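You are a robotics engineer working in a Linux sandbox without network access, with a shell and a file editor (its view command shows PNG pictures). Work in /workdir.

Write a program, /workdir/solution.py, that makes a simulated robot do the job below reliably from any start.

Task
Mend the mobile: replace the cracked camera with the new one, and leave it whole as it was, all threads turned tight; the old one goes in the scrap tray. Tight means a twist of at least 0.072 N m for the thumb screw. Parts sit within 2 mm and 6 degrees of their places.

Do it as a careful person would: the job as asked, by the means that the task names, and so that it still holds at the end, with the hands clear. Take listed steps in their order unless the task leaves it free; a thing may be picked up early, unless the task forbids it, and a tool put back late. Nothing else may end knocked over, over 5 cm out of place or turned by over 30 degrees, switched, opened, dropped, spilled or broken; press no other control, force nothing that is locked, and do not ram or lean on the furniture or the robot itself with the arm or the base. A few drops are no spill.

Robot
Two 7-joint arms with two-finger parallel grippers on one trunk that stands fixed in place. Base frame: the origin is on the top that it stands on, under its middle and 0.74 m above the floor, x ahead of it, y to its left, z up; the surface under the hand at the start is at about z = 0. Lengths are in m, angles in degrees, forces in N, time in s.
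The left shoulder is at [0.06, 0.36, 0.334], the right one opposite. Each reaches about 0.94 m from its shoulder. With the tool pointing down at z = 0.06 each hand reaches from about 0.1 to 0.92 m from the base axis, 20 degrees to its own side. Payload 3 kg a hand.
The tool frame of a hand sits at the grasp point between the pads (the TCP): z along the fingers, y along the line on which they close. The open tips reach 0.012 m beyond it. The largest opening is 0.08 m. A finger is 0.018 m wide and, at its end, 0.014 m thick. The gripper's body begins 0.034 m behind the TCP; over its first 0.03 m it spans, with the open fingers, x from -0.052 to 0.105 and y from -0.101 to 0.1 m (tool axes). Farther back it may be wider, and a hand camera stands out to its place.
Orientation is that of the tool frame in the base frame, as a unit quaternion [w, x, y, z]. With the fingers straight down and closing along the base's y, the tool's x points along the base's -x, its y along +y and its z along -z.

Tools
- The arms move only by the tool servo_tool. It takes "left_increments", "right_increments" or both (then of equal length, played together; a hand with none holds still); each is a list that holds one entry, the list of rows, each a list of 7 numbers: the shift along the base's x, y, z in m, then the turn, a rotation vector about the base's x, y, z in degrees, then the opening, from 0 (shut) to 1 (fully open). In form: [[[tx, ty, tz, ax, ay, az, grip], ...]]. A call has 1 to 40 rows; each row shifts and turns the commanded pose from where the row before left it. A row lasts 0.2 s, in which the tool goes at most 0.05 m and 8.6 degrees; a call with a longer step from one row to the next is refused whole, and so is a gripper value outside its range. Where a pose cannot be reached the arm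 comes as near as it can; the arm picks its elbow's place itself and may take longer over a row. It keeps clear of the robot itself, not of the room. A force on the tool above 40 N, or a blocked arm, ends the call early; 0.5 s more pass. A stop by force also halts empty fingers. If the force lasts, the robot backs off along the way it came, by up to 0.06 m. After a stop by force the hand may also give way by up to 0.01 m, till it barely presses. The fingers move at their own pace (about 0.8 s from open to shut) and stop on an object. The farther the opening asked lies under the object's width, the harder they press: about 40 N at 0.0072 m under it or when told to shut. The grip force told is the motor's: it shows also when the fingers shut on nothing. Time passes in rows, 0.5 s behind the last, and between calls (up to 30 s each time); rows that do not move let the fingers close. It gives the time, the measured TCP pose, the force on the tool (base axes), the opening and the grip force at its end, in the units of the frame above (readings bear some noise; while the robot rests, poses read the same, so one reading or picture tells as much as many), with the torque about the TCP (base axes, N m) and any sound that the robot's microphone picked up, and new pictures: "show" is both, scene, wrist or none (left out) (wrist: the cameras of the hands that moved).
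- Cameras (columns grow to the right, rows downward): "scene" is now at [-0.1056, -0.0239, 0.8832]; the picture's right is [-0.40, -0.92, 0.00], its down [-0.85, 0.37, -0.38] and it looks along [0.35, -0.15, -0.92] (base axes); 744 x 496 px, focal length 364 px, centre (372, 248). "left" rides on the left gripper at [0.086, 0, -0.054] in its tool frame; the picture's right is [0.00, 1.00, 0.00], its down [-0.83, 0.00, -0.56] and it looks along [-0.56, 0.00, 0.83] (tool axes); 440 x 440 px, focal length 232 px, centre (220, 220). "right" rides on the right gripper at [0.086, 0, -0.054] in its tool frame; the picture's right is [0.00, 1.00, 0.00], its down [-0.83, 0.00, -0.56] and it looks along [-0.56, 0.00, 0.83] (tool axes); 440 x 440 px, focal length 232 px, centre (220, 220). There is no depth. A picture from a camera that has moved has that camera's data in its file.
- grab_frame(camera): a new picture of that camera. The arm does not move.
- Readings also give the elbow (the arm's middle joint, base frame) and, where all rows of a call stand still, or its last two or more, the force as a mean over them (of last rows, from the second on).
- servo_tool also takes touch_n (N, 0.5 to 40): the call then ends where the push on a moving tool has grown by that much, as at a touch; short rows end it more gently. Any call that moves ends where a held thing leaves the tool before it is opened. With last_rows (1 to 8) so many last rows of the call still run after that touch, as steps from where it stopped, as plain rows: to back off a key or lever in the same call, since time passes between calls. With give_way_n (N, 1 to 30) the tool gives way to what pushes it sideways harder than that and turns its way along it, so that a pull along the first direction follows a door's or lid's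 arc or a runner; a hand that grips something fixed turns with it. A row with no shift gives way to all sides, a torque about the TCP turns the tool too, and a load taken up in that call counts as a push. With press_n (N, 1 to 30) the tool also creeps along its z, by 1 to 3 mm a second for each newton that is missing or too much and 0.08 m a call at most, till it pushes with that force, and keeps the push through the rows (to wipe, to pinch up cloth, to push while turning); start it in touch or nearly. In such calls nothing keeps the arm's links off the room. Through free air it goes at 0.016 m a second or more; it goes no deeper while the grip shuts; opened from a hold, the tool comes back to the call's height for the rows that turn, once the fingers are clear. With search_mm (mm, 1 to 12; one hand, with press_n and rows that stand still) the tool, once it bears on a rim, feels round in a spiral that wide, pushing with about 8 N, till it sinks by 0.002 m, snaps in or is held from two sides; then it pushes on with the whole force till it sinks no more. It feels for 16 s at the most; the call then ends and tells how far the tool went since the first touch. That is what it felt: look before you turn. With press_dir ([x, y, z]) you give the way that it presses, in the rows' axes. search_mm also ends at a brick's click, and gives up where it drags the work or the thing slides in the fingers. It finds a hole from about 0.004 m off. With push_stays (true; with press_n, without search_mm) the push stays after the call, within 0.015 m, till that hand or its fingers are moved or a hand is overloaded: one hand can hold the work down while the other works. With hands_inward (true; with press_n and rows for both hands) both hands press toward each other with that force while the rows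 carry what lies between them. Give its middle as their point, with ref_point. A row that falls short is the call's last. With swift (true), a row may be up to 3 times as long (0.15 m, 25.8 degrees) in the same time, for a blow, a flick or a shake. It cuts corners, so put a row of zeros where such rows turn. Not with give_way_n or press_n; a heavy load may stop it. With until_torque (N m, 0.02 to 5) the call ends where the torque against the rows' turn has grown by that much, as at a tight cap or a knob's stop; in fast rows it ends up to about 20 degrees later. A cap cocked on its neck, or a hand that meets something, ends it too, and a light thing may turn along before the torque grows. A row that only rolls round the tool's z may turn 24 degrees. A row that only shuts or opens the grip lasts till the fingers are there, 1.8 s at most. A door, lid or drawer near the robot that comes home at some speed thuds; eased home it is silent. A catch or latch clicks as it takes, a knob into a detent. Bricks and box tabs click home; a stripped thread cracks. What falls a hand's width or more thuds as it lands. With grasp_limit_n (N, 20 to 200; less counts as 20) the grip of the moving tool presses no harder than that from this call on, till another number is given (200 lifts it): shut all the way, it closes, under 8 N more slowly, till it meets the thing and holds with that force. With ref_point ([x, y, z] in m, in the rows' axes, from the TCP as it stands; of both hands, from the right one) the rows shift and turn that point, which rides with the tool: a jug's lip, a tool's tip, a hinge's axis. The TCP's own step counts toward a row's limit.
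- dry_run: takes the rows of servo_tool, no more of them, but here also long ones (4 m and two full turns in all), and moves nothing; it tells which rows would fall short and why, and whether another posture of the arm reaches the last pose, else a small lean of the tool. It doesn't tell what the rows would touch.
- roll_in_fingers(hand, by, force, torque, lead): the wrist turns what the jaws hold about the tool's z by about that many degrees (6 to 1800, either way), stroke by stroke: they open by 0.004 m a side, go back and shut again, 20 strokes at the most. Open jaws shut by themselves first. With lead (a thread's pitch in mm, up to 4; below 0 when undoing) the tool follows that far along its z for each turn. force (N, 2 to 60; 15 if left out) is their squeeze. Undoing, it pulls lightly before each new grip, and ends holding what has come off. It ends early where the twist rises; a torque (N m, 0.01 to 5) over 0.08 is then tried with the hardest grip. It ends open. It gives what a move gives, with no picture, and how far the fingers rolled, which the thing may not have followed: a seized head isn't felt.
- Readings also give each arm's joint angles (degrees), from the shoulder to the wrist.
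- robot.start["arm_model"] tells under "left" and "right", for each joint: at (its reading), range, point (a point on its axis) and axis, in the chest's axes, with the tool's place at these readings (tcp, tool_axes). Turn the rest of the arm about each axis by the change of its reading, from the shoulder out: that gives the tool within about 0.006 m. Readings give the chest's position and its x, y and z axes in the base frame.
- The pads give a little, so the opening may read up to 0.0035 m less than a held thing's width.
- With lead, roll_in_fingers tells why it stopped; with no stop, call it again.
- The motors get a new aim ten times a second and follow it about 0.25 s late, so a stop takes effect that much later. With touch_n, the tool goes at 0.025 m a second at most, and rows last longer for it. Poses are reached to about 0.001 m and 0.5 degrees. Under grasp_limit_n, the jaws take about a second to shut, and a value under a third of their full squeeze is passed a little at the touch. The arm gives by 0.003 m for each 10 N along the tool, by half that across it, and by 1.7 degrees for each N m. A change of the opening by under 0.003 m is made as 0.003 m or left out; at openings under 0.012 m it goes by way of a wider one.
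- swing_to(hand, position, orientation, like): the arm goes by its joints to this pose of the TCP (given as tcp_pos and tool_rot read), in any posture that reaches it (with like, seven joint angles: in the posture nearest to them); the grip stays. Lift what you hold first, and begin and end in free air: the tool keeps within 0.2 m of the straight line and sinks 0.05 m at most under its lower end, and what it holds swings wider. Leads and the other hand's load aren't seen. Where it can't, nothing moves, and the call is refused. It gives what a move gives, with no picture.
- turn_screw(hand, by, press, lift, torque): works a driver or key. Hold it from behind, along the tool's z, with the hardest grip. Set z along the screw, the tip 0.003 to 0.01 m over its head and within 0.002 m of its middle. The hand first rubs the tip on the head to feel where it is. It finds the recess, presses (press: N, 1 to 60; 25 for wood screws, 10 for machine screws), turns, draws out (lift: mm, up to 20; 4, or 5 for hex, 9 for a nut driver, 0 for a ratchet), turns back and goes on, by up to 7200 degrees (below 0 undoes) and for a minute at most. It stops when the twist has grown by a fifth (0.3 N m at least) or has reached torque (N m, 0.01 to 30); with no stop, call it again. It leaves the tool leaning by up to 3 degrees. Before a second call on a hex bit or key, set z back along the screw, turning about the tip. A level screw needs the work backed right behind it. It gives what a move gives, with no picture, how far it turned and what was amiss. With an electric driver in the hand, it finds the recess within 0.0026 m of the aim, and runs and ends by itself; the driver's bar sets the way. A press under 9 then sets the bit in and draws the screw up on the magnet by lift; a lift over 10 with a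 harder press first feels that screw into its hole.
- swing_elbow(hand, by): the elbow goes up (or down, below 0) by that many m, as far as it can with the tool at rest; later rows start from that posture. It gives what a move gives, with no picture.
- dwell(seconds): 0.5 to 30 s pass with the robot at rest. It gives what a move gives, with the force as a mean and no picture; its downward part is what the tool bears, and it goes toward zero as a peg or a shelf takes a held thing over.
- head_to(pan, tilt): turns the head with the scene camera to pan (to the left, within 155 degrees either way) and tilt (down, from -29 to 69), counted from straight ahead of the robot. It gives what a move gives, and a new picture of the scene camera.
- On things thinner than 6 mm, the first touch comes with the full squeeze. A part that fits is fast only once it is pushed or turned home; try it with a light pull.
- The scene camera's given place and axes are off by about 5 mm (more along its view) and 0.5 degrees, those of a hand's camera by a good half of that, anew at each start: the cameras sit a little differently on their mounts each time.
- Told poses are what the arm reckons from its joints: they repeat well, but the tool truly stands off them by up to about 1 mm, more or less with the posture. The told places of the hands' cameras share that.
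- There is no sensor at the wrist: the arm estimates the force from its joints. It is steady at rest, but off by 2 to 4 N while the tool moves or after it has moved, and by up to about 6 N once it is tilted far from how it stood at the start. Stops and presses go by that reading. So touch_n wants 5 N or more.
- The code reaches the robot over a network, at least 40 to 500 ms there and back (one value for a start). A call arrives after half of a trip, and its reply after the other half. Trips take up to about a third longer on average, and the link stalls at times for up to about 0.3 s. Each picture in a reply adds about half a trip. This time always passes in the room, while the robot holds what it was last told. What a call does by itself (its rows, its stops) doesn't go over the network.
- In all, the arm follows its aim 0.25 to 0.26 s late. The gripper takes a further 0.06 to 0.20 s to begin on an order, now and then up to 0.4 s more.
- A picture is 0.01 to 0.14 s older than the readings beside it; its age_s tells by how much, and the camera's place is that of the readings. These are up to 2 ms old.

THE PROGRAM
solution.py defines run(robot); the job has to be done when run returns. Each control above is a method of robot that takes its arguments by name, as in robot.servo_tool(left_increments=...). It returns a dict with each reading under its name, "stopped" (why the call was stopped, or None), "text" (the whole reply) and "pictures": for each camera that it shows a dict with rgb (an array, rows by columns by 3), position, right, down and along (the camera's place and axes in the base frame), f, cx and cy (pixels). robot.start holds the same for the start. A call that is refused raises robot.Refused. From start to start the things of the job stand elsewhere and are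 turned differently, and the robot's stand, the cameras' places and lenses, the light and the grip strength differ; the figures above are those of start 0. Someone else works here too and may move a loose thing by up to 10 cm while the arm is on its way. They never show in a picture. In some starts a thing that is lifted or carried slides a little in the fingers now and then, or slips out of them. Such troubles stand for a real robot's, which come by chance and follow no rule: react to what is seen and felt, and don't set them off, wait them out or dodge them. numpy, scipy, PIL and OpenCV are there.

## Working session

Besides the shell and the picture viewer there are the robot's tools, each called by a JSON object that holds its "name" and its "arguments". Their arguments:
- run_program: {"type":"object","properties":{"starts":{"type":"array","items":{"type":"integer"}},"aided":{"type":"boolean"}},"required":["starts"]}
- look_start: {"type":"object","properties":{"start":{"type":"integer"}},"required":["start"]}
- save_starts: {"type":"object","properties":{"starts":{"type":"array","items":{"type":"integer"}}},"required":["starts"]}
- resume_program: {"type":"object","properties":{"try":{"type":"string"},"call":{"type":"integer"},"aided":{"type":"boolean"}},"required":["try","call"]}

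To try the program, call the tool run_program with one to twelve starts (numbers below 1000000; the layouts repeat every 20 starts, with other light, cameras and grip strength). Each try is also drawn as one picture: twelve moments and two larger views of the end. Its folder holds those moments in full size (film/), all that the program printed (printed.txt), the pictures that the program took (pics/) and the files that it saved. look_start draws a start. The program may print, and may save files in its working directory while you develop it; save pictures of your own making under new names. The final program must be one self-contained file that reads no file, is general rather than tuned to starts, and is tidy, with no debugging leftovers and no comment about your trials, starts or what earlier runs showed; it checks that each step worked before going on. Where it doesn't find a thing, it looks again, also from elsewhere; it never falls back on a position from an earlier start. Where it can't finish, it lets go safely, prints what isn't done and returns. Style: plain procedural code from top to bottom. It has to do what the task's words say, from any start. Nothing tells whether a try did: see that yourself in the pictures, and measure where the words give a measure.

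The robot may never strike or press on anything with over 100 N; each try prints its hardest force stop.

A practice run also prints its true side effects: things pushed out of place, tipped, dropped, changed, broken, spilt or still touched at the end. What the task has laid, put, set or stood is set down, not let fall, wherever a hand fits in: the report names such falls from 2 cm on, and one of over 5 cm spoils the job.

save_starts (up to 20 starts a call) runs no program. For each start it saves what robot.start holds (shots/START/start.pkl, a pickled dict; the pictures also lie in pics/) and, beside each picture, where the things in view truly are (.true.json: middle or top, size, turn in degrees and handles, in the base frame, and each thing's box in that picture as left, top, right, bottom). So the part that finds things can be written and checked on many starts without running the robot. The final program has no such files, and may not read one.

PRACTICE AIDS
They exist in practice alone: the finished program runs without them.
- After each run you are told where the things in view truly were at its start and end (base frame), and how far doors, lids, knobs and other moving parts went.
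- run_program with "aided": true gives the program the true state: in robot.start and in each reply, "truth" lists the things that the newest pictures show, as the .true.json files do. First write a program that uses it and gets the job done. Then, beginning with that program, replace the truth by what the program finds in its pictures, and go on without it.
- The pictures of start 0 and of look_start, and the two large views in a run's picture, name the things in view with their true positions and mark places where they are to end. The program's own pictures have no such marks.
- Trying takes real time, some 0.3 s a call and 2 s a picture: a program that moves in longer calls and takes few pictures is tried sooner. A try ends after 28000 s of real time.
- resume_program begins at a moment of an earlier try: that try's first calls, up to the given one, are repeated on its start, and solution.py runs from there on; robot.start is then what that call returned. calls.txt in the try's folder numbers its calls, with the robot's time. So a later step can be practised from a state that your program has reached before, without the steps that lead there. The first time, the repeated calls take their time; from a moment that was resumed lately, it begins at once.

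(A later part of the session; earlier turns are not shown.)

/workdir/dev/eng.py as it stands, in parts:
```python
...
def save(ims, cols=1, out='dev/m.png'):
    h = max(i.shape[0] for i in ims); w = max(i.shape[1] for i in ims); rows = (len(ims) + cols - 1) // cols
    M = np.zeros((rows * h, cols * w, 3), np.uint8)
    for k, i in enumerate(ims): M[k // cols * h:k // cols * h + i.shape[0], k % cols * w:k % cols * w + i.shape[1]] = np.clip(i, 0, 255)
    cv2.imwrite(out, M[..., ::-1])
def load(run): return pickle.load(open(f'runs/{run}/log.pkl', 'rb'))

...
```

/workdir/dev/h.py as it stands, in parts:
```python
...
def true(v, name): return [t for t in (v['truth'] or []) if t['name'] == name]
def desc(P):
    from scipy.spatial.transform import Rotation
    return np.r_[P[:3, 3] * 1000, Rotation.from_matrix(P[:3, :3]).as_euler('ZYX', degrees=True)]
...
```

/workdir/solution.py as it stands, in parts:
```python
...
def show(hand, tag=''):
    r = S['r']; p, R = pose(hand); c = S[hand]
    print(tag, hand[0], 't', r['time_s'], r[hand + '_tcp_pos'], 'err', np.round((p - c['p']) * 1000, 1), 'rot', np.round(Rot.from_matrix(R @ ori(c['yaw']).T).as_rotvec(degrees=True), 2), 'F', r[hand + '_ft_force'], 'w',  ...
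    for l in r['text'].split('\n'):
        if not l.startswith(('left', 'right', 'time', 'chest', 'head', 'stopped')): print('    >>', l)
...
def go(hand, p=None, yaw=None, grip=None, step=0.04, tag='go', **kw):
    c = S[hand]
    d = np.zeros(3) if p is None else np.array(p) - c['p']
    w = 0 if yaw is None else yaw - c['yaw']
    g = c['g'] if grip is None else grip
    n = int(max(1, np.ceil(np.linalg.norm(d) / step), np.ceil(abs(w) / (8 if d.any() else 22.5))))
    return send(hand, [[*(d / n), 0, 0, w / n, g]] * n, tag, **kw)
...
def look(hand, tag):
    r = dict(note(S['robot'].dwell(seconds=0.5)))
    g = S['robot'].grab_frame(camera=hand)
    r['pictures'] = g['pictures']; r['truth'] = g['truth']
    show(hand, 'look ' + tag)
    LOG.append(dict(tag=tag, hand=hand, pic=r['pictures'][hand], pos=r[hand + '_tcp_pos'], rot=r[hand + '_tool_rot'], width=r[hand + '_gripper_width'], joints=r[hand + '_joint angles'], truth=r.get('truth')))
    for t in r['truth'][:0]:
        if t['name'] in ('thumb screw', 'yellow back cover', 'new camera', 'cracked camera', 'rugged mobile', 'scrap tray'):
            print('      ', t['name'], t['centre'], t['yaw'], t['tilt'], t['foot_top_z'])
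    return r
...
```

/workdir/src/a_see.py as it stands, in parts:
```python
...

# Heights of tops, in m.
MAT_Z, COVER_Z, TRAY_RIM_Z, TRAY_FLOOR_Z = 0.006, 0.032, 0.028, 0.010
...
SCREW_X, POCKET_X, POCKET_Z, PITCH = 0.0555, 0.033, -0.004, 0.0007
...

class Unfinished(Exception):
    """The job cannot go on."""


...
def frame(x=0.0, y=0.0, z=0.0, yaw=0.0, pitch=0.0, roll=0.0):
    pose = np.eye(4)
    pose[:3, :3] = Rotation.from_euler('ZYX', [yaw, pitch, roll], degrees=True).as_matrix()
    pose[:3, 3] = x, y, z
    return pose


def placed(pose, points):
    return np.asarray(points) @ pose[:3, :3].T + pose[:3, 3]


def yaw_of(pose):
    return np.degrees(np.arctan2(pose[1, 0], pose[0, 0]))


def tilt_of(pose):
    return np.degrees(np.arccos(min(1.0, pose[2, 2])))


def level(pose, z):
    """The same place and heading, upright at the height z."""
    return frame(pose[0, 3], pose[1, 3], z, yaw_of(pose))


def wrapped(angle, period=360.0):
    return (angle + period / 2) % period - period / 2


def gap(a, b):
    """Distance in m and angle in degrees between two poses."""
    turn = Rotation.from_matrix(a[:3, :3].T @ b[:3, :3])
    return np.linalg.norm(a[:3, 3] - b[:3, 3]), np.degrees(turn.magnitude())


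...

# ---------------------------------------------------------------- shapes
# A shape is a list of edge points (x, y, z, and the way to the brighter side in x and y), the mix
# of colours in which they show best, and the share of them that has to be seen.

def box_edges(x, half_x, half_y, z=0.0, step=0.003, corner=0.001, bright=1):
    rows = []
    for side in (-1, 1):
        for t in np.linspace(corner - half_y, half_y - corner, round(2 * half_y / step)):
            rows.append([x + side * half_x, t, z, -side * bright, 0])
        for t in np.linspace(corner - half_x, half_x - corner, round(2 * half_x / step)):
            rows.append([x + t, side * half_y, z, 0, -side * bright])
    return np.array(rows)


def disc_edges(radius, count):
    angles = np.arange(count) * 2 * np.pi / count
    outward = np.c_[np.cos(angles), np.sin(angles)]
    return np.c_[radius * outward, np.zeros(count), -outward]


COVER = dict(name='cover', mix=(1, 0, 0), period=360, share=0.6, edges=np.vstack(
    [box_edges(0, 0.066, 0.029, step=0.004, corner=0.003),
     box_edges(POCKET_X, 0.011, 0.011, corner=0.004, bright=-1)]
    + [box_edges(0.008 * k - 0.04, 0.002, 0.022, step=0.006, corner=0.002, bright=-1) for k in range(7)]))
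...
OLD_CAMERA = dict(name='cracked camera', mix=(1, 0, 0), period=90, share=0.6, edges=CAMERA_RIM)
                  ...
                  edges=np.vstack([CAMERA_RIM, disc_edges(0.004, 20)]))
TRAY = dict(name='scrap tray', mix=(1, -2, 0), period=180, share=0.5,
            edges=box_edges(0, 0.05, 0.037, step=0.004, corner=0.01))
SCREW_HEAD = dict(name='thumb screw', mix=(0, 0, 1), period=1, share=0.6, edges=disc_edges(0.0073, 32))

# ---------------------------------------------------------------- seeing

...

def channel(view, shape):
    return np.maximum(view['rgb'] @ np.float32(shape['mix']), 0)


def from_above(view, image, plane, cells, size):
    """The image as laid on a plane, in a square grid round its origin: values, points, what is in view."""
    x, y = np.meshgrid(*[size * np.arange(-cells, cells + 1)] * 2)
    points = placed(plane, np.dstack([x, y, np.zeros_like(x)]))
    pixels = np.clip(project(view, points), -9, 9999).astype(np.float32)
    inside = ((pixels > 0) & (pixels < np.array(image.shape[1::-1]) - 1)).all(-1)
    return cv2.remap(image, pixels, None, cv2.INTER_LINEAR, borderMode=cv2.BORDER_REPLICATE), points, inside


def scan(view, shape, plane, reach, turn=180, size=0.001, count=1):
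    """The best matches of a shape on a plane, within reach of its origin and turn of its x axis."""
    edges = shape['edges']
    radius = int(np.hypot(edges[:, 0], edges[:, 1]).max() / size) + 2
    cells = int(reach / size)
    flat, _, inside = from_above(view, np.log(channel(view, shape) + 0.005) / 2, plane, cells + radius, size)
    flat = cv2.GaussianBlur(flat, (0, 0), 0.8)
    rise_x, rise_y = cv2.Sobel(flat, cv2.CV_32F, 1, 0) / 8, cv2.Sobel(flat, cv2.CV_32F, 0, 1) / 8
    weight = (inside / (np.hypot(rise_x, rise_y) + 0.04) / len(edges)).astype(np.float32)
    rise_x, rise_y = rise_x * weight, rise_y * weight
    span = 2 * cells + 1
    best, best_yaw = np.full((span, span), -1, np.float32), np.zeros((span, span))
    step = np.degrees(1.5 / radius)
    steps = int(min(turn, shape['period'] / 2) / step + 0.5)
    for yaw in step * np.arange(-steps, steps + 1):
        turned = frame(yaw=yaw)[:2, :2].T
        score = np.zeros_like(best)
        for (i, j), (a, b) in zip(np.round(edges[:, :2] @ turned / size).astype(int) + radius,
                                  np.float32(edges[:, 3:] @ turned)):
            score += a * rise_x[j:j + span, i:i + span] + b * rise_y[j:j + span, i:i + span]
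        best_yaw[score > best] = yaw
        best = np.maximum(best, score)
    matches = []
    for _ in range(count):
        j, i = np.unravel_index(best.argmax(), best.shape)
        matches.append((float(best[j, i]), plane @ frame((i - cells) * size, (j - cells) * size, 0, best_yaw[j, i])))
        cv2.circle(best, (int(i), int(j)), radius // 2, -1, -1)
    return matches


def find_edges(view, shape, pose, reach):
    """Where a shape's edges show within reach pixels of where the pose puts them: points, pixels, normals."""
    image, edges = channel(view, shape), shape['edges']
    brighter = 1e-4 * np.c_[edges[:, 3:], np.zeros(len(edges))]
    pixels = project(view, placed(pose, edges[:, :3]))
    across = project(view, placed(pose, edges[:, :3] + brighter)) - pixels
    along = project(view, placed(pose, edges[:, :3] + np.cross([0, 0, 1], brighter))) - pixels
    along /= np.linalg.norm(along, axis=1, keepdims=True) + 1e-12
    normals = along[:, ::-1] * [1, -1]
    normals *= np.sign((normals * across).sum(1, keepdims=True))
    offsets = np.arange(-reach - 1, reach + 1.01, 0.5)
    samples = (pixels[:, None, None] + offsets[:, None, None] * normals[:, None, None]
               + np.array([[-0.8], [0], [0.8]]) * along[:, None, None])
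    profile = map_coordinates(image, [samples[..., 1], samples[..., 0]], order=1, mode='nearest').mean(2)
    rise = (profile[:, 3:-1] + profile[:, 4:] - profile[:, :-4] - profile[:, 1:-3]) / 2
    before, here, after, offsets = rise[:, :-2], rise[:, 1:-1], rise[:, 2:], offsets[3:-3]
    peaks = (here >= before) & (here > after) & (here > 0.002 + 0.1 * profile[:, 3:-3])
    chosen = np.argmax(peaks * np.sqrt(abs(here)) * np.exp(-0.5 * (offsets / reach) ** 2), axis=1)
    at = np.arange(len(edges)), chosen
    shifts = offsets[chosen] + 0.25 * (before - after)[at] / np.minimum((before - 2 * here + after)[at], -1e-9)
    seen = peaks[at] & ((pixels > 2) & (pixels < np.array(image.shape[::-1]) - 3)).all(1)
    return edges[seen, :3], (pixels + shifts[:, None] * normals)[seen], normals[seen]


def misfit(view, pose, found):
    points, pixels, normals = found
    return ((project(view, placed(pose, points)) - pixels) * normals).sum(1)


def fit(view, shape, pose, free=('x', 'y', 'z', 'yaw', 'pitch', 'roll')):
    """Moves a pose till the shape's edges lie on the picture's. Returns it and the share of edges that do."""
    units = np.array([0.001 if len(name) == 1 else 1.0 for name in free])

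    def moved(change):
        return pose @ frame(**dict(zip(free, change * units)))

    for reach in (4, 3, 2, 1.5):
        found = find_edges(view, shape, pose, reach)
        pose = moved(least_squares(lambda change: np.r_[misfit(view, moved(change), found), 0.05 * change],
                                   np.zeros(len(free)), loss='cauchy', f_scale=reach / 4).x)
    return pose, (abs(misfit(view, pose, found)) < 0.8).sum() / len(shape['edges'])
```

View /workdir/dev/m.png

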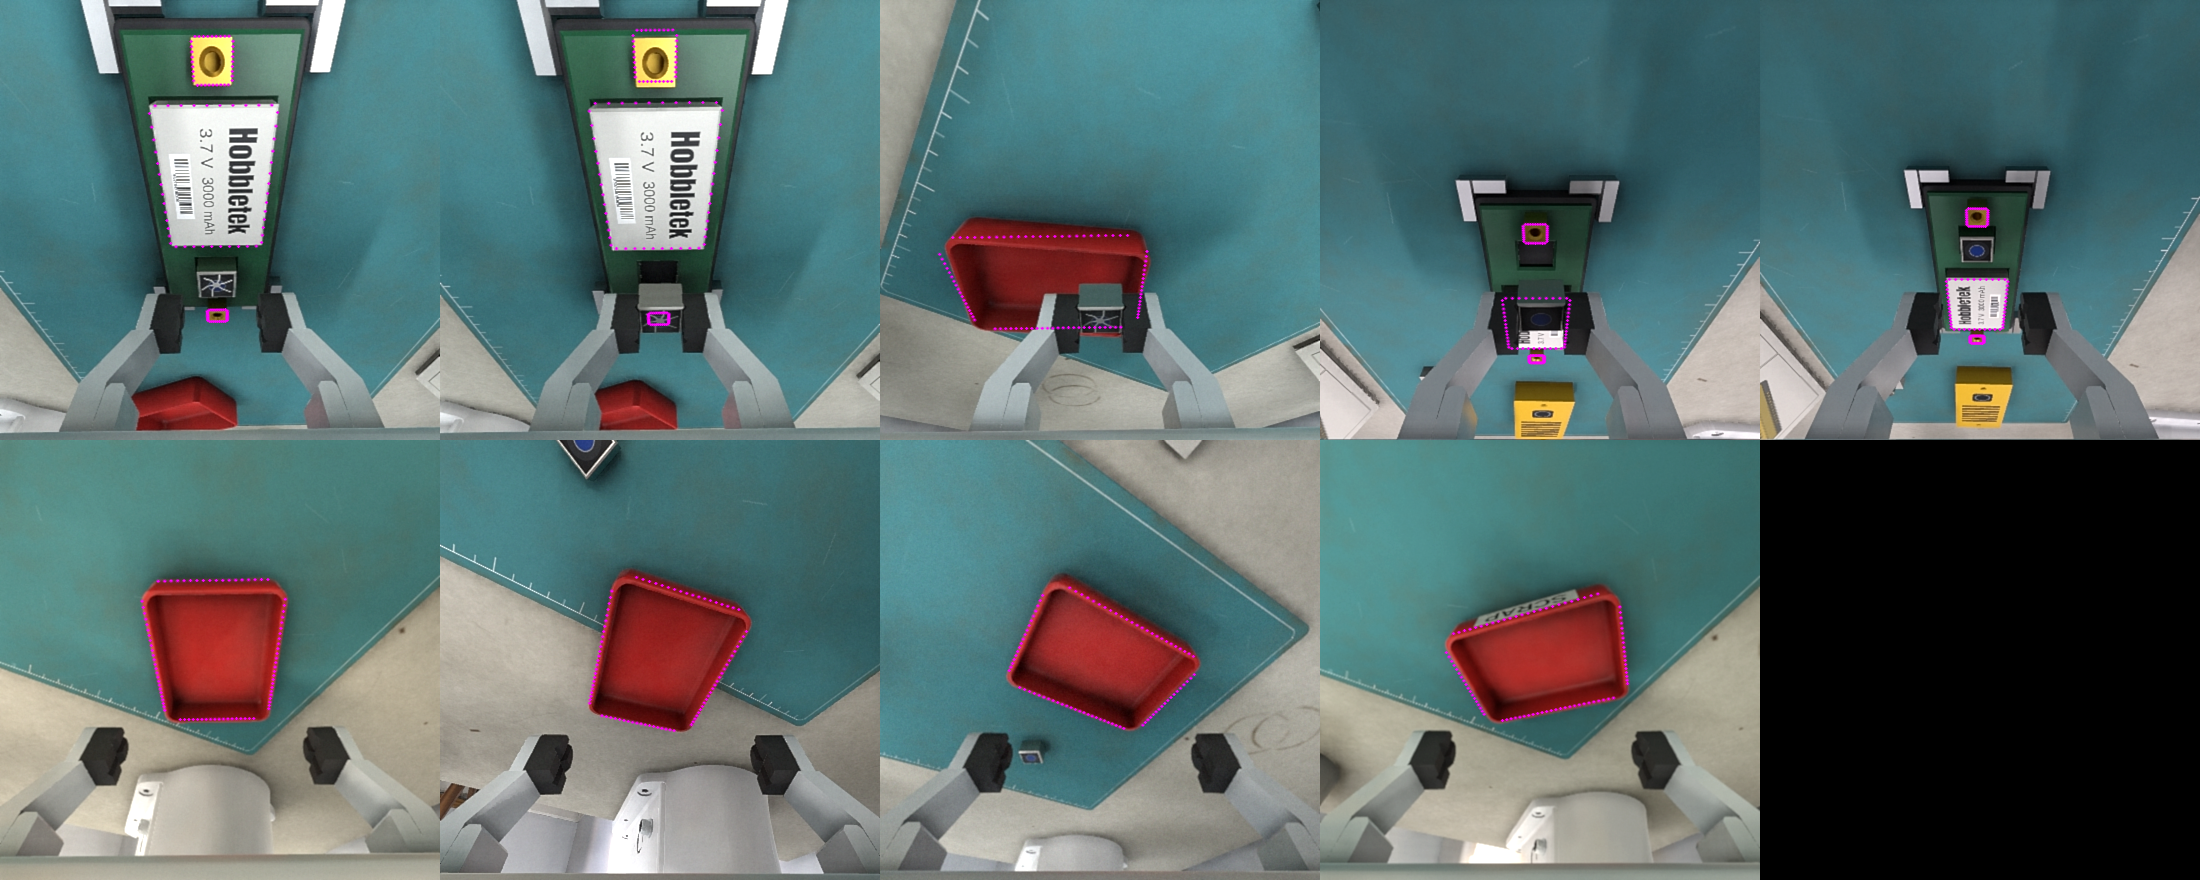

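```bash
cd /workdir && cat > dev/t7.py <<'EOF'
exec(open('src/a_see.py').read())
import sys; sys.path.insert(0,'dev')
from h import *
G=globals(); ims=[]; ALL=pickle.load(open('dev/all.pkl','rb'))
def looks(view,pose):
    rgb,pts,_=from_above(view,view['rgb'],pose,16,0.0005)
    x,y=np.meshgrid(*[0.5*np.arange(-16,17)]*2); r=np.hypot(x,y); m=np.maximum(abs(x),abs(y))
    lens=rgb[r<3].mean(0); ring=rgb[(r>4.5)&(m<6.5)]
    g=np.log(rgb[...,0]+.01); fine=g-cv2.GaussianBlur(g,(0,0),3)
    return 'lens b/g %.2f r/ring %.2f streak %.3f'%(lens[2]/lens[1],lens[0]/ring[:,0].mean(),fine[m<5.5].std())
for run,(V,P) in ALL.items():
    print(run); T=true(V[0],'new camera')[0]
    for i,v in enumerate(V):
        if v['tag'] in ('high','cube high','cube','cube low','cube lifted','tray','open','open low','scrapped','seated','old lifted'):
            z={'open':0.028,'open low':.028,'seated':.028,'scrapped':.023,'cube lifted':.057,'old lifted':.044}.get(v['tag'],0.019)
            t0=time.time(); out=[]
            for s,p in scan(v,OLD_CAMERA,level(v['hand'],z),0.2,count=4):
                p1,q=fit(v,OLD_CAMERA,p,('x','y','yaw'))
                out.append('%.2f %.2f %s'%(s,q,desc(p1)[:2].round())+(' '+looks(v,p1) if q>0.55 else ''))
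            print(i,v['tag'],T['centre'][:2],' | '.join(out[:3]))
print(time.time()-t0)
V,P=ALL['013_start0']
for i,v in enumerate(V):
    if v['tag'] in ('calib','screw','screw low','screw undone','turning','tight','done','in hole'):
        (s,p),=scan(v,COVER,P,0.005,2); C,q=fit(v,COVER,p); out=[]
        for side in (-1,1):
            best=max((fit(v,SCREW_HEAD,C@frame(side*SCREW_X,0,h),('y','z')) for h in (0.009,0.011,0.013,0.017)),key=lambda t:t[1])
            out.append('%s %.2f'%(desc(np.linalg.inv(C)@best[0])[:3],best[1]))
        if i<14 or i%2: print(i,v['tag'],desc(C),'%.2f'%q,out)
EOF
python3 dev/t7.py
```

```text
013_start0
1 high [0.192, 0.036] 0.54 1.00 [192.  36.] lens b/g 4.91 r/ring 0.73 streak 0.290 | 0.35 0.37 [285.   6.] | 0.34 0.37 [303.   6.]
6 high [0.192, 0.036] 0.39 0.88 [191.  37.] lens b/g 6.10 r/ring 0.65 streak 0.346 | 0.35 0.38 [284.   9.] | 0.35 0.38 [284. -11.]
35 open [0.192, 0.036] 0.53 0.85 [295. -53.] lens b/g 1.15 r/ring 2.70 streak 0.843 | 0.30 0.12 [307.  31.] | 0.28 0.40 [301. -53.]
36 open low [0.192, 0.036] 0.49 0.87 [295. -54.] lens b/g 1.15 r/ring 2.57 streak 0.733 | 0.24 0.08 [308.  29.] | 0.24 0.40 [301. -53.]
39 old lifted [0.192, 0.036] 0.32 0.85 [297. -53.] lens b/g 1.14 r/ring 3.13 streak 0.498 | 0.25 0.06 [300.  -2.] | 0.24 0.17 [299.  16.]
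40 tray [0.192, 0.036] 0.33 0.62 [ 300. -261.] lens b/g 1.12 r/ring 0.62 streak 0.405 | 0.32 0.60 [ 292. -267.] lens b/g 1.05 r/ring 1.53 streak 0.406 | 0.31 0.48 [ 307. -270.]
41 scrapped [0.192, 0.036] 0.29 0.46 [ 280. -210.] | 0.25 0.40 [ 181. -242.] | 0.24 0.27 [ 310. -263.]
42 cube high [0.192, 0.036] 0.54 0.88 [192.  37.] lens b/g 2.74 r/ring 0.85 streak 0.147 | 0.22 0.35 [280.   3.] | 0.21 0.35 [280.  -8.]
43 cube [0.192, 0.036] 0.46 0.87 [192.  37.] lens b/g 2.09 r/ring 0.91 streak 0.160 | 0.23 0.27 [185.  11.] | 0.20 0.19 [280.  -1.]
44 cube low [0.192, 0.036] 0.42 0.83 [192.  36.] lens b/g 1.95 r/ring 1.02 streak 0.131 | 0.22 0.33 [187.  10.] | 0.22 0.29 [187.  -7.]
47 cube lifted [0.192, 0.036] 0.37 0.79 [190.  34.] lens b/g 3.26 r/ring 0.83 streak 0.130 | 0.25 0.27 [204.  23.] | 0.25 0.19 [273.  -0.]
52 seated [0.192, 0.036] 0.69 0.88 [295. -53.] lens b/g 6.26 r/ring 0.59 streak 0.402 | 0.27 0.25 [299. -70.] | 0.27 0.27 [291. -71.]
014_start20
1 high [0.192, 0.036] 0.32 0.33 [316. -13.] | 0.32 0.37 [290.   4.] | 0.32 0.35 [284.   4.]
6 tray [0.192, 0.036] 0.25 0.27 [ 189. -159.] | 0.22 0.33 [ 188. -321.] | 0.21 0.29 [ 190. -233.]
7 high [0.192, 0.036] 0.32 0.31 [192.  37.] | 0.30 0.33 [283. -22.] | 0.30 0.31 [289. -19.]
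13 cube high [0.192, 0.036] 0.41 0.58 [192.  37.] lens b/g 2.04 r/ring 0.91 streak 0.136 | 0.24 0.21 [282.  13.] | 0.24 0.13 [281. -17.]
14 cube [0.192, 0.036] 0.50 0.79 [192.  36.] lens b/g 1.55 r/ring 0.93 streak 0.115 | 0.20 0.31 [185.  10.] | 0.20 0.27 [196.  42.]
014_start23
1 high [0.294, -0.124] 0.65 1.00 [ 295. -124.] lens b/g 5.51 r/ring 0.72 streak 0.296 | 0.36 0.37 [333.  -4.] | 0.35 0.42 [364.  -4.]
6 tray [0.294, -0.124] 0.31 0.35 [ 295. -124.] | 0.26 0.37 [ 232. -109.] | 0.25 0.37 [ 232. -317.]
7 high [0.294, -0.124] 0.34 0.40 [332.   7.] | 0.34 0.35 [332. -13.] | 0.33 0.33 [340. -10.]
13 cube high [0.294, -0.124] 0.78 0.90 [ 294. -124.] lens b/g 5.15 r/ring 0.73 streak 0.272 | 0.25 0.27 [233. -99.] | 0.24 0.35 [233.  -8.]
14 cube [0.294, -0.124] 0.74 0.87 [ 294. -124.] lens b/g 4.24 r/ring 0.75 streak 0.338 | 0.27 0.29 [ 239. -123.] | 0.26 0.23 [239. -96.]
014_start28
1 high [0.304, -0.187] 0.51 0.69 [ 303. -186.] lens b/g 4.09 r/ring 0.78 streak 0.266 | 0.34 0.35 [333.  46.] | 0.33 0.37 [344.  46.]
6 tray [0.304, -0.187] 0.52 0.75 [ 304. -186.] lens b/g 2.76 r/ring 0.92 streak 0.172 | 0.28 0.33 [ 494. -271.] | 0.24 0.25 [ 389. -148.]
7 high [0.304, -0.187] 0.31 0.35 [340.  31.] | 0.31 0.37 [332.  48.] | 0.30 0.31 [337.  48.]
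13 cube high [0.304, -0.187] 0.58 0.87 [ 304. -186.] lens b/g 4.81 r/ring 0.79 streak 0.257 | 0.25 0.33 [ 388. -174.] | 0.25 0.33 [ 228. -180.]
14 cube [0.304, -0.187] 0.54 0.87 [ 304. -187.] lens b/g 4.22 r/ring 0.76 streak 0.264 | 0.27 0.35 [ 230. -175.] | 0.25 0.38 [ 230. -236.]
014_start31
1 high [0.24, 0.124] 0.68 0.63 [240. 124.] lens b/g 3.57 r/ring 0.84 streak 0.203 | 0.32 0.38 [283.  87.] | 0.32 0.37 [283. 113.]
6 tray [0.24, 0.124] 0.22 0.27 [190. -61.] | 0.22 0.25 [ 190. -133.] | 0.20 0.23 [ 245. -112.]
7 high [0.24, 0.124] 0.76 0.88 [239. 124.] lens b/g 3.89 r/ring 0.91 streak 0.275 | 0.34 0.35 [282.  94.] | 0.33 0.38 [288.  81.]
13 cube high [0.24, 0.124] 0.47 0.92 [240. 124.] lens b/g 2.32 r/ring 0.85 streak 0.137 | 0.32 0.35 [319.  85.] | 0.31 0.38 [287.  94.]
14 cube [0.24, 0.124] 0.59 0.87 [240. 124.] lens b/g 2.55 r/ring 1.01 streak 0.189 | 0.28 0.37 [179.  89.] | 0.25 0.40 [180. 192.]
0.2310483455657959
2 calib [295.49 -19.31  32.03 -89.74   0.11   0.  ] 0.97 ['[-55.5   -0.12   8.78] 0.97', '[55.5  -0.19  8.63] 0.88']
3 calib [295.53 -19.33  32.18 -89.81   0.14  -0.15] 0.97 ['[-55.5   -0.03   7.26] 0.78', '[55.5   0.12  8.35] 0.81']
4 calib [295.46 -19.26  31.82 -89.79   0.06  -0.18] 0.97 ['[-55.5    0.46   9.  ] 0.94', '[55.5   0.08  8.65] 1.00']
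5 calib [295.47 -19.29  31.97 -89.81   0.07  -0.08] 0.98 ['[-55.5   -0.05   8.57] 0.97', '[55.5  -0.6   6.94] 0.81']
7 calib [294.71 -19.3   32.01 -89.94   0.04   0.01] 0.97 ['[-55.5    0.25   8.52] 0.88', '[55.5  -0.04  8.61] 1.00']
8 calib [294.87 -19.29  32.18 -89.94  -0.03  -0.02] 0.97 ['[-55.5   -0.28   8.31] 0.72', '[55.5  -0.25  8.31] 0.72']
9 calib [294.71 -19.31  31.9  -89.9   -0.01  -0.08] 0.97 ['[-55.5    0.38   9.  ] 0.91', '[55.5   0.02  8.63] 1.00']
10 calib [294.82 -19.29  32.06 -89.98   0.2    0.18] 0.98 ['[-55.5   -0.62   6.82] 0.75', '[55.5  -0.01  8.57] 1.00']
11 screw [294.77 -19.32  32.02 -89.85   0.2   -0.1 ] 0.93 ['[-55.5    0.9    7.61] 1.00', '[55.5   0.06  8.56] 0.94']
12 screw low [294.63 -19.41  32.16 -89.8    0.17  -0.18] 0.70 ['[-55.5    0.02   8.64] 0.81', '[55.5  0.   9. ] 0.00']
13 screw undone [294.48 -20.26  32.   -90.43   0.03  -0.11] 0.68 ['[-55.5   -1.72  14.06] 0.69', '[55.5  0.   9. ] 0.00']
21 screw low [294.3  -20.61  32.02 -90.01   0.13  -0.12] 0.65 ['[-55.5  -0.    9. ] 0.00', '[55.5   0.85  8.26] 0.81']
67 turning [294.34 -21.5   32.07 -90.05   0.1    0.01] 0.70 ['[-55.5   0.    9. ] 0.00', '[55.5  -0.26 12.34] 0.88']
69 turning [294.08 -21.3   32.07 -90.03   0.08   0.03] 0.71 ['[-55.5   0.    9. ] 0.00', '[55.5  -0.03 11.4 ] 1.00']
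71 turning [293.76 -21.86  32.08 -89.92   0.09   0.03] 0.71 ['[-55.5   0.    9. ] 0.00', '[55.5  -0.34  8.52] 0.91']
73 turning [295.45 -22.02  32.08 -89.99   0.06   0.01] 0.71 ['[-55.5   0.    9. ] 0.00', '[55.5  -0.44  8.24] 0.88']
75 tight [294.88 -21.4   32.06 -90.54  -0.01   0.02] 0.57 ['[-55.5   -1.3    7.49] 0.19', '[55.5   1.    9.17] 0.88']
85 turning [294.95 -20.81  32.12 -90.52   0.16   0.14] 0.67 ['[-55.5   -1.67   7.11] 0.25', '[55.5  -0.07  8.21] 0.53']
87 turning [294.82 -20.89  32.16 -90.51   0.16   0.11] 0.67 ['[-55.5   -2.04   7.12] 0.19', '[55.5   0.08  8.18] 0.59']
89 turning [294.87 -20.94  32.01 -90.51   0.18   0.13] 0.67 ['[-55.5  -1.9   7.1] 0.22', '[55.5   0.12  8.3 ] 0.56']
91 turning [294.79 -20.87  32.05 -90.51   0.16   0.11] 0.67 ['[-55.5   -1.8    7.01] 0.22', '[55.5  -0.18  8.17] 0.53']
93 tight [294.85 -20.69  32.1  -90.51   0.18   0.14] 0.80 ['[-55.5   -0.36   7.91] 0.19', '[55.5   0.01  8.3 ] 0.66']
```

```bash
cd /workdir && python3 - <<'EOF'
s=open('src/a_see.py').read()
a=s.index("# Heights of tops"); b=s.index("class Unfinished")
s=s[:a]+'''# Heights and sizes in m. Places on the mobile count from the middle of the closed cover's top.
MAT_Z, TRAY_FLOOR_Z, COVER_Z = 0.006, 0.010, 0.032
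SCREW_X, HEAD_HEIGHT, THREAD_LENGTH, PITCH = 0.0555, 0.009, 0.004, 0.0007
POCKET_X, POCKET_Z = 0.033, -0.004
CARRY_Z = 0.040     # underside of a carried thing
TRAVEL_Z = 0.075    # TCP of an empty hand on its way
SEARCH_Z = 0.13     # TCP of a hand that looks for a thing
SWING_Z = 0.22      # TCP where an arm swings in or out
TWIST = 0.12        # N m to which a thumb screw is turned; it is tight from 0.072 on
TRIES = 5

FINGER_TIP = 0.012
TCP_IN_CAMERA = np.array([0.0, 0.0404, 0.0939])
TOOL_TO_HAND = np.diag([-1.0, 1.0, -1.0])
HAND_OUTLINE = [(x, side * y, 0.034) for x, y in ((0.052, 0.02), (0.03, 0.1), (-0.03, 0.1), (-0.125, 0.04))
                for side in (-1, 1)]
ROBOT_COLUMNS = [((0.01, 0.0), 0.06), ((0.06, 0.36), 0.1), ((0.06, -0.36), 0.1)]


'''+s[b:]
s=s.replace('''def wrapped(angle, period=360.0):''','''def raised(pose, by):
    return frame(z=by) @ pose


def wrapped(angle, period=360.0):''')
a=s.index("def gap(a, b)"); b=s.index("# ---------------------------------------------------------------- shapes")
s=s[:a]+'''def apart(a, b):
    """The distance of two poses, seen from above."""
    return np.linalg.norm(a[:2, 3] - b[:2, 3])


def close_to(a, b, distance, angle):
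    turn = Rotation.from_matrix(a[:3, :3].T @ b[:3, :3])
    return np.linalg.norm(a[:3, 3] - b[:3, 3]) <= distance and np.degrees(turn.magnitude()) <= angle


def turned_like(pose, model, period):
    """Of the poses that a symmetry makes alike, the one that heads most nearly as the model does."""
    return pose @ frame(yaw=period * round((yaw_of(model) - yaw_of(pose)) / period))


'''+s[b:]
s=s.replace("def wrapped(angle, period=360.0):\n    return (angle + period / 2) % period - period / 2","def wrapped(angle):\n    return (angle + 180) % 360 - 180")
a=s.index("# A shape is a list"); b=s.index("def box_edges")
s=s[:a]+'''# A thing is known by its edge points (x, y, z, and the way to the brighter side in x and y), the
# colour channel that shows them, the turn after which it looks the same, and the ways it can lie.

'''+s[b:]
s=s.replace("- shapes\n","- things\n")
a=s.index("COVER = dict("); b=s.index("# ---------------------------------------------------------------- seeing")
s=s[:a]+'''RED, BLUE = 0, 2
FLAT, ANY_WAY = ('x', 'y', 'yaw'), ('x', 'y', 'z', 'yaw', 'pitch', 'roll')
COVER = dict(
    name='cover', channel=RED, period=360, free=ANY_WAY,
    width=0.058, height=0.017, opening=1.0, grip_z=-0.001, hover=0.05,
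    edges=np.vstack([box_edges(0, 0.066, 0.029, step=0.004, corner=0.003),
                     box_edges(POCKET_X, 0.011, 0.011, corner=0.004, bright=-1)]
                    + [box_edges(0.008 * k - 0.04, 0.002, 0.022, step=0.006, corner=0.002, bright=-1)
                       for k in range(7)]))
OPEN_MOBILE = dict(
    name='open mobile', channel=RED, period=360, free=FLAT,
    edges=np.vstack([box_edges(side * SCREW_X, 0.0052, 0.0052, z=-0.003, step=0.0012) for side in (-1, 1)]
                    + [box_edges(-0.018, 0.027, 0.019, z=-0.005, step=0.004, corner=0.002)]))
NEW_CAMERA = dict(
    name='new camera', channel=RED, period=90, free=FLAT + ('z',),
    width=0.018, height=0.013, opening=0.36, grip_z=0.0035, hover=0.035,
    edges=np.vstack([box_edges(0, 0.0089, 0.0089, z=-0.0008, step=0.0025, corner=0.002),
                     box_edges(0, 0.00785, 0.00785, step=0.0025, corner=0.0015, bright=-1)]))
OLD_CAMERA = dict(NEW_CAMERA, name='cracked camera')
SCREW = dict(
    name='thumb screw', channel=BLUE, period=1, free=('y', 'z'),
    width=0.015, opening=0.3, edges=disc_edges(0.0073, 32))
TRAY = dict(name='scrap tray', length=0.100, width=0.074)


'''+s[b:]
a=s.index("def channel(view, shape)"); b=s.index("def from_above")
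s=s[:a]+s[b:]
s=s.replace("np.log(channel(view, shape) + 0.005) / 2","np.log(view['rgb'][..., shape['channel']] + 0.005) / 2")
s=s.replace("image, edges = channel(view, shape), shape['edges']","image, edges = view['rgb'][..., shape['channel']], shape['edges']")
s=s.replace("""    flat, _, inside = from_above(view, np.log(view['rgb'][..., shape['channel']] + 0.005) / 2, plane, cells + radius, size)
""","""    image = np.log(view['rgb'][..., shape['channel']] + 0.005) / 2
    flat, _, inside = from_above(view, image, plane, cells + radius, size)
""")
s=s.replace("def fit(view, shape, pose, free=('x', 'y', 'z', 'yaw', 'pitch', 'roll')):","def fit(view, shape, pose, free):")
import re
s=re.sub(r"(?<![.\w])shape(?!\w)","thing",s)
s+='''

def match(view, thing, guesses, free=None, share=0.62):
    """The thing's pose if the picture shows it near one of these poses, else None."""
    starts = sorted((scan(view, thing, guess, 0.015, 8)[0] for guess in guesses), key=lambda start: -start[0])
    fits = [fit(view, thing, pose, free or thing['free']) for _, pose in starts[:3]]
    pose, seen = max(fits, key=lambda result: result[1])
    return pose if seen >= share else None


def round_about(pose):
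    """Guesses for a thing that may lie higher, lower or more aslant than this."""
    leans = [(0, 0)] + [lean for side in (-1, 1) for lean in ((7 * side, 0), (14 * side, 0), (0, 18 * side))]
    return [pose @ frame(z=z, pitch=pitch, roll=roll) for z in (0, -0.007, 0.007) for pitch, roll in leans]


def is_yellow(rgb):
    return (rgb[..., 0] > 4 * rgb[..., 2] + 0.02) & (rgb[..., 1] > 0.3 * rgb[..., 0])


def is_red(rgb):
    return rgb[..., 0] > 4 * np.maximum(rgb[..., 1], rgb[..., 2]) + 0.005


def is_teal(rgb):
    return np.minimum(rgb[..., 1], rgb[..., 2]) > 1.35 * rgb[..., 0] + 0.002


def patches(view, has_colour, plane, least_area):
    """Patches of a colour on a plane, the nearest to its origin first: pose, length and width of each."""
    size = 0.002
    rgb, points, inside = from_above(view, view['rgb'], plane, 220, size)
    mask = cv2.morphologyEx(np.uint8(inside & has_colour(rgb)), cv2.MORPH_CLOSE, np.ones((5, 5), np.uint8))
    count, labels, stats, _ = cv2.connectedComponentsWithStats(mask)
    found = []
    for label in range(1, count):
        if stats[label, cv2.CC_STAT_AREA] * size ** 2 >= least_area:
            (x, y), (a, b), yaw = cv2.minAreaRect(np.float32(1000 * points[labels == label][:, :2]))
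            pose = frame(x / 1000, y / 1000, plane[2, 3], yaw + 90 * (b > a))
            found.append((pose, max(a, b) / 1000, min(a, b) / 1000))
    return sorted(found, key=lambda patch: apart(patch[0], plane))


def spot(view, thing, around):
    """The pose of a thing anywhere in a picture, or None."""
    if thing is TRAY:
        for pose, length, width in patches(view, is_red, level(around, 0.024), 0.003):
            if -0.008 < length - TRAY['length'] < 0.03 and -0.008 < width - TRAY['width'] < 0.03:
                return level(pose, TRAY_FLOOR_Z)
    elif thing is COVER:
        for pose, _, _ in patches(view, is_yellow, level(around, 0.028), 0.002)[:3]:
            pose = match(view, COVER, round_about(pose) + round_about(pose @ frame(yaw=180)), share=0.75)
            if pose is not None and 0.01 < pose[2, 3] < 0.055 and tilt_of(pose) < 35:
                return pose
    else:
        starts = [start for z in (0.019, 0.032) for start in scan(view, thing, level(around, z), 0.16, count=4)]
        for _, pose in sorted(starts, key=lambda start: -start[0]):
            pose, seen = fit(view, thing, pose, FLAT)
            if seen >= 0.55 and is_cracked(view, pose) == (thing is OLD_CAMERA):
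                return pose
    return None


def is_cracked(view, camera):
    """Cracks are white and meet on the lens; a whole lens shows no more red than the glass round it."""
    red, points, _ = from_above(view, view['rgb'][..., RED], camera, 13, 0.0005)
    radius = np.linalg.norm(points - camera[:3, 3], axis=-1)
    return bool(red[radius < 0.003].mean() > 1.3 * red[radius > 0.0045].mean() + 0.01)


def calibrate(views, cover):
    """The camera's mount and the cover's pose that agree with all these views of the closed cover, or None."""
    found = []
    for view in views:
        pose = match(view, COVER, [raised(cover, z) for z in (-0.006, 0, 0.006)], share=0.75)
        if pose is None:
            return None
        found.append(find_edges(view, COVER, pose, 1.5))

    def unpacked(values):
        return (np.r_[values[:3] / 1000, np.radians(values[3:6])],
                level(cover, COVER_Z) @ frame(values[6] / 1000, values[7] / 1000, 0, values[8]))

    def misfits(values):
        mount, pose = unpacked(values)
        return np.concatenate([misfit(dict(view, mount=mount), pose, edges) for view, edges in zip(views, found)]
                              + [2 * values[3:6]])

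    result = least_squares(misfits, np.zeros(9), loss='soft_l1', f_scale=0.5)
    return unpacked(result.x) if np.median(abs(result.fun)) < 0.6 else None
'''
open('src/a_see.py','w').write(s)
EOF
cat > src/b_move.py <<'EOF'


# ---------------------------------------------------------------- moving

def make_arm(robot, side):
    sign = 1 if side == 'right' else -1
    arm = dict(robot=robot, side=side, sign=sign, shoulder=frame(0.06, -0.36 * sign),
               home=frame(0.45, -0.36, 0.45) if side == 'right' else frame(0.42, 0.48, 0.45),
               parked=False, grip=1.0, mount=np.zeros(6), load=None, in_hand=None)
    read(arm, robot.start)
    return arm


def read(arm, reply):
    """Takes over a reply's readings, and returns why the call was stopped."""
    w, x, y, z = reply[arm['side'] + '_tool_rot']
    arm['pose'] = frame(*reply[arm['side'] + '_tcp_pos'])
    arm['pose'][:3, :3] = Rotation.from_quat([x, y, z, w]).as_matrix() @ TOOL_TO_HAND
    arm['width'] = reply[arm['side'] + '_gripper_width']
    return reply.get('stopped')


def look(arm):
    read(arm, arm['robot'].dwell(seconds=0.5))
    picture = arm['robot'].grab_frame(camera=arm['side'])['pictures'][arm['side']]
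    return make_view(picture, arm['pose'][:3, 3], arm['mount'])


def servo(arm, rows, **options):
    """Plays rows. True if nothing stopped them."""
    rows = [[float(value) for value in row] for row in rows]
    for first in range(0, len(rows), 40):
        increments = {arm['side'] + '_increments': [rows[first:first + 40]]}
        arm['grip'] = rows[first:first + 40][-1][6]
        if read(arm, arm['robot'].servo_tool(**increments, **options)):
            return False
    return True


def set_grip(arm, grip, **options):
    servo(arm, [[0, 0, 0, 0, 0, 0, grip]], **options)


def grips(arm, thing):
    return -0.003 < arm['width'] - thing['width'] < 0.002


def bearing(arm, hand):
    x, y = hand[:2, 3] - arm['shoulder'][:2, 3]
    return np.degrees(np.arctan2(y, x))


def easy_yaw(arm, hand):
    """The heading of a hand at this place with its wrist in the middle of its range."""
    return bearing(arm, hand) + 45 * arm['sign']


def wrist_yaw(arm, hand):
    """A hand's heading, counted the way round that the wrist can turn."""
    return easy_yaw(arm, hand) + wrapped(yaw_of(hand) - easy_yaw(arm, hand))


def move(arm, goal, grip=None, pace=0.04, **options):
    """Moves the hand straight to a pose, at most pace m a row. True if it got there."""
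    start, grip = arm['pose'], arm['grip'] if grip is None else grip
    yaws = np.array([wrist_yaw(arm, start), wrist_yaw(arm, goal)])
    leans = np.array([Rotation.from_matrix((frame(yaw=-yaw_of(pose)) @ pose)[:3, :3]).as_rotvec(degrees=True)
                      for pose in (start, goal)])
    way = goal[:3, 3] - start[:3, 3]
    turn = abs(yaws[1] - yaws[0]) + np.linalg.norm(leans[1] - leans[0])
    count = int(max(np.linalg.norm(way) / pace, turn / 8)) + 1
    rows, gone, heading = [], np.zeros(3), Rotation.from_matrix(start[:3, :3])
    for part in np.arange(1, count + 1) / count:
        wanted = (Rotation.from_euler('z', yaws @ [1 - part, part], degrees=True)
                  * Rotation.from_rotvec([1 - part, part] @ leans, degrees=True))
        shift = np.round(part * way - gone, 4)
        spin = np.round((wanted * heading.inv()).as_rotvec(degrees=True), 1)
        gone, heading = gone + shift, Rotation.from_rotvec(spin, degrees=True) * heading
        rows.append([*shift, *spin, grip])
    return servo(arm, rows, **options) and close_to(arm['pose'], goal, 0.005, 3)


def reach(arm, goal, grip=None):
    """A move through free air, which has to succeed."""
    if not (move(arm, goal, grip) or move(arm, goal, grip, pace=0.02)):
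        raise Unfinished(f"the {arm['side']} hand does not get to {np.round(goal[:3, 3], 3)}")


def rise_to(arm, z):
    if arm['pose'][2, 3] < z - 0.003:
        reach(arm, raised(arm['pose'], z - arm['pose'][2, 3]))


def swing(arm, goal):
    """Swings the arm to a pose in free air, in a posture with its elbow up."""
    rise_to(arm, SWING_Z - 0.05)
    x, y, z, w = Rotation.from_matrix(goal[:3, :3] @ TOOL_TO_HAND).as_quat().tolist()
    shoulder = float(arm['sign'] * bearing(arm, goal))
    posture = [shoulder, -10, 0, 145, 0, 45, float(shoulder - arm['sign'] * wrist_yaw(arm, goal))]
    read(arm, arm['robot'].swing_to(hand=arm['side'], position=goal[:3, 3].tolist(), orientation=[w, x, y, z],
                                    like=posture))
    if not close_to(arm['pose'], goal, 0.005, 3):
        reach(arm, goal)


def park(arm):
    if not arm['parked']:
        swing(arm, arm['home'])
        arm['parked'] = True


def travel(job, arm, goal, grip=None):
    """Takes a hand over all that lies on the mat to a pose; the other arm makes room first."""
    park(job['left'] if arm is job['right'] else job['right'])
    if arm['parked'] or goal[2, 3] >= SWING_Z:
        arm['parked'] = False
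        swing(arm, level(goal, SWING_Z))
    if apart(arm['pose'], goal) > 0.01 or abs(wrapped(yaw_of(goal) - yaw_of(arm['pose']))) > 15:
        rise_to(arm, TRAVEL_Z)
        if goal[2, 3] < TRAVEL_Z:
            reach(arm, raised(goal, TRAVEL_Z - goal[2, 3]), grip)
    reach(arm, goal, grip)


def arm_for(job, place):
    """The arm to use at a place: the one that is out, if the place is neither too near nor too far for it."""
    def awkwardness(arm):
        distance = apart(arm['shoulder'], place)
        return max(0.31 - distance, distance - 0.78, 0), arm['parked']
    return min(job['left'], job['right'], key=awkwardness)


def handiness(job, arm, hand):
    """Higher for a pose with room round the hand and little twist in the wrist."""
    outline = placed(hand, HAND_OUTLINE)[:, :2]
    room = min([np.linalg.norm(outline - centre, axis=1).min() - radius for centre, radius in ROBOT_COLUMNS]
               + [job['back'] - outline[:, 0].max(), 0.04])
    twist = abs(wrist_yaw(arm, hand) - easy_yaw(arm, hand))
    return room - 0.0001 * twist - (twist > 145)


def finger_room(job, hand, opening):
    """How far the open fingers of a hand stay from what is known to lie about."""
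    corners = [(x, side * (0.04 * opening + y), -FINGER_TIP)
               for x in (-0.009, 0, 0.009) for y in (0, 0.007, 0.014) for side in (-1, 1)]
    corners = placed(hand, corners)
    mobile = job['mobile']
    boxes = [(mobile @ frame(z=-0.013), 0.073, 0.036), (mobile @ frame(-0.018, 0, -0.005), 0.027, 0.019),
             (mobile @ frame(SCREW_X), 0.0052, 0.0052), (mobile @ frame(-SCREW_X), 0.0052, 0.0052),
             (job['cover'], 0.066, 0.029), (level(job['scrap tray'], 0.028), 0.05, 0.037)]
    return min((placed(np.linalg.inv(top), corners) * [[[1, 1, 1]], [[-1, -1, 1]]] - [half_x, half_y, 0]).max((0, 2)).min()
               for top, half_x, half_y in boxes)


# ---------------------------------------------------------------- finding and handling things

def seek(job, thing):
    """Finds a thing: first where it was seen last, then from all over the mat."""
    last = job[thing['name']]
    grid = [frame(job['mobile'][0, 3] + x, job['mobile'][1, 3] + y)
            for x in (-0.09, 0.08) for y in (-0.3, -0.15, 0, 0.15, 0.28)]
    for place in [last] + sorted(grid, key=lambda place: apart(place, last)):
        arm = arm_for(job, place)
        hands = [frame(*place[:2, 3], SEARCH_Z, yaw) for yaw in range(0, 360, 15)]
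        travel(job, arm, max(hands, key=lambda hand: handiness(job, arm, hand)), None if arm['load'] else 1.0)
        pose = spot(look(arm), thing, place)
        if pose is not None:
            job[thing['name']] = pose
            return pose
    raise Unfinished(f"the {thing['name']} is nowhere to be seen")


def find_near(view, thing, pose, free=None, share=0.62):
    """The pose of a thing that should be about there, or None."""
    found = match(view, thing, [pose], free, share + 0.12)
    if found is None:
        found = match(view, thing, round_about(pose), free, share)
    return None if found is None else turned_like(found, pose, thing['period'])


def resting(view, thing, pose):
    """A measured pose made exact, where it is that of a thing that lies flat on a known surface."""
    for top in (thing['height'] + MAT_Z, thing['height'], thing['height'] + TRAY_FLOOR_Z, COVER_Z + POCKET_Z):
        if thing is not COVER and abs(pose[2, 3] - top) < 0.002:
            return fit(view, thing, level(pose, top), FLAT)[0]
    return pose


def best_grip(job, arm, thing, pose):
    """The hand's pose for taking a thing, relative to the thing."""
    def merit(grip):
        room = 0 if thing is COVER else min(finger_room(job, pose @ grip, thing['opening']), 0.004)
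        return handiness(job, arm, pose @ grip) + 10 * room
    return max((frame(z=thing['grip_z'], yaw=yaw) for yaw in range(0, 360, min(thing['period'], 180))), key=merit)


def pick(job, arm, thing):
    """Takes a thing from where it was just seen and lifts it clear. True if it is in the hand."""
    for _ in range(3):
        aim = job[thing['name']]
        grip = best_grip(job, arm, thing, aim)
        travel(job, arm, aim @ grip @ frame(z=thing['hover']), thing['opening'])
        view = look(arm)
        pose = find_near(view, thing, aim)
        if pose is None:
            return False
        pose = job[thing['name']] = resting(view, thing, pose)
        if close_to(pose, aim, 0.004, 4):
            break
    reach(arm, pose @ grip @ frame(z=0.02))
    if move(arm, pose @ grip, pace=0.004, touch_n=9):
        set_grip(arm, 0, grasp_limit_n=30)
    if arm['grip'] > 0 or not grips(arm, thing):
        release(arm, thing)
        return False
    if thing is not COVER:
        pose, grip = pose @ frame(yaw=yaw_of(grip)), frame()
    x, _, z = (np.linalg.inv(arm['pose']) @ pose)[:3, 3]
    arm['load'], arm['in_hand'] = thing, frame(x, 0, z, yaw_of(grip))
    lowest = placed(pose, thing['edges'][:, :3])[:, 2].min() - thing['height']
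    move(arm, raised(arm['pose'], max(CARRY_Z - lowest, 0.008)), pace=0.005)
    return check_load(job, arm)


def check_load(job, arm):
    """Looks how the held thing sits in the fingers now. False if it has left them."""
    view, thing = look(arm), arm['load']
    expected = job[thing['name']] = arm['pose'] @ arm['in_hand']
    if not grips(arm, thing):
        arm['load'] = None
        return False
    pose = find_near(view, thing, expected, ANY_WAY, share=0.55)
    if pose is not None and (thing is COVER or not close_to(pose, expected, 0.0015, 5)):
        arm['in_hand'] = np.linalg.inv(arm['pose']) @ pose
    return True


def carry(job, arm, goal):
    """Carries the held thing, upright and low, till it hangs over a goal. False if it was lost."""
    over = level(goal, CARRY_Z + arm['load']['height'])
    for _ in range(3):
        move(arm, over @ np.linalg.inv(arm['in_hand']), pace=0.02)
        if not check_load(job, arm):
            return False
        if close_to(arm['pose'] @ arm['in_hand'], over, 0.002, 2):
            return True
    raise Unfinished(f"the {arm['load']['name']} cannot be brought to its place")


def set_down(job, arm, goal):
    """Carries the held thing to a goal, lowers it till it touches and lets go. False if it was lost on the way."""
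    thing = arm['load']
    if not carry(job, arm, goal):
        return False
    hand = goal @ np.linalg.inv(arm['in_hand'])
    move(arm, raised(hand, arm['pose'][2, 3] - hand[2, 3] - 0.004))
    move(arm, raised(hand, -0.008), pace=0.0015, touch_n=7)
    job[thing['name']], held = arm['pose'] @ arm['in_hand'], grips(arm, thing)
    release(arm, thing)
    return held


def release(arm, thing):
    set_grip(arm, thing['opening'])
    arm['load'] = None
    move(arm, arm['pose'] @ frame(z=thing['hover']), pace=0.015)
EOF
cat > src/c_job.py <<'EOF'


# ---------------------------------------------------------------- the screws

def look_at_screw(job, side, yaw):
    """Looks from over a screw. Updates the mobile's pose, and returns the height of the head over the cover."""
    arm = job['right']
    for z, turn in ((TRAVEL_Z, 0), (TRAVEL_Z + 0.015, 90)):
        hole = job['mobile'] @ frame(side * SCREW_X)
        travel(job, arm, frame(*hole[:2, 3], z, yaw + turn), SCREW['opening'])
        view = look(arm)
        cover = find_near(view, COVER, job['mobile'], share=0.5)
        if cover is None or not is_closed(cover):
            continue
        job['mobile'] = job['cover'] = level(cover, COVER_Z)
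        heads = [fit(view, SCREW, cover @ frame(side * SCREW_X, 0, height, yaw + turn - yaw_of(cover)), SCREW['free'])
                 for height in np.arange(0.008, 0.018, 0.0015)]
        head, seen = max(heads, key=lambda result: result[1])
        if seen >= 0.55:
            return head[2, 3] - cover[2, 3]
    raise Unfinished('a thumb screw is not seen in its hole in the closed cover')


def is_closed(cover):
    return abs(cover[2, 3] - COVER_Z) < 0.001 and tilt_of(cover) < 1.2


def screw_yaw(job):
    """The heading, across the mobile, from which a screw is looked at."""
    return yaw_of(turned_like(job['mobile'] @ frame(yaw=90), frame(), 180))


def straddle_screw(job, side, height, way):
    """Puts the open fingers round a head of this height, with the wrist wound up for strokes that way."""
    arm, hole = job['right'], job['mobile'] @ frame(side * SCREW_X)
    hand = frame(*hole[:2, 3], COVER_Z + max(height + 0.0045, 0.013), easy_yaw(arm, hole) - 132 * way)
    reach(arm, level(hand, TRAVEL_Z), SCREW['opening'])
    reach(arm, raised(hand, 0.014))
    if not move(arm, hand, pace=0.004, touch_n=9):
        raise Unfinished('the fingers do not get round a thumb screw')


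def strokes(arm, count, way, squeeze):
    """Turns a screw by strokes of 264 degrees, out (1) or in (-1), with the hand following its pitch."""
    for _ in range(count):
        inside = arm['pose'][2, 3] > COVER_Z + 0.0135 if way < 0 else arm['pose'][2, 3] < COVER_Z + 0.0175
        climbs = np.diff(np.round(inside * way * PITCH / 15 * np.arange(12), 4))
        rows = ([[0, 0, 0, 0, 0, 0, 0]] + [[0, 0, climb, 0, 0, 24 * way, 0] for climb in climbs]
                + [[0, 0, 0, 0, 0, 0, SCREW['opening']]] + [[0, 0, 0, 0, 0, -24 * way, SCREW['opening']]] * 11)
        if not servo(arm, rows, grasp_limit_n=squeeze):
            set_grip(arm, SCREW['opening'])
            return


def comes_free(job):
    """Lifts the screw between the fingers a little, and sees whether the mobile stays behind."""
    arm = job['right']
    set_grip(arm, 0, grasp_limit_n=20)
    down, held = arm['pose'], grips(arm, SCREW)
    move(arm, raised(down, 0.0025), pace=0.001)
    cover = find_near(look(arm), COVER, job['mobile'], share=0.45)
    move(arm, down, pace=0.001)
    set_grip(arm, SCREW['opening'])
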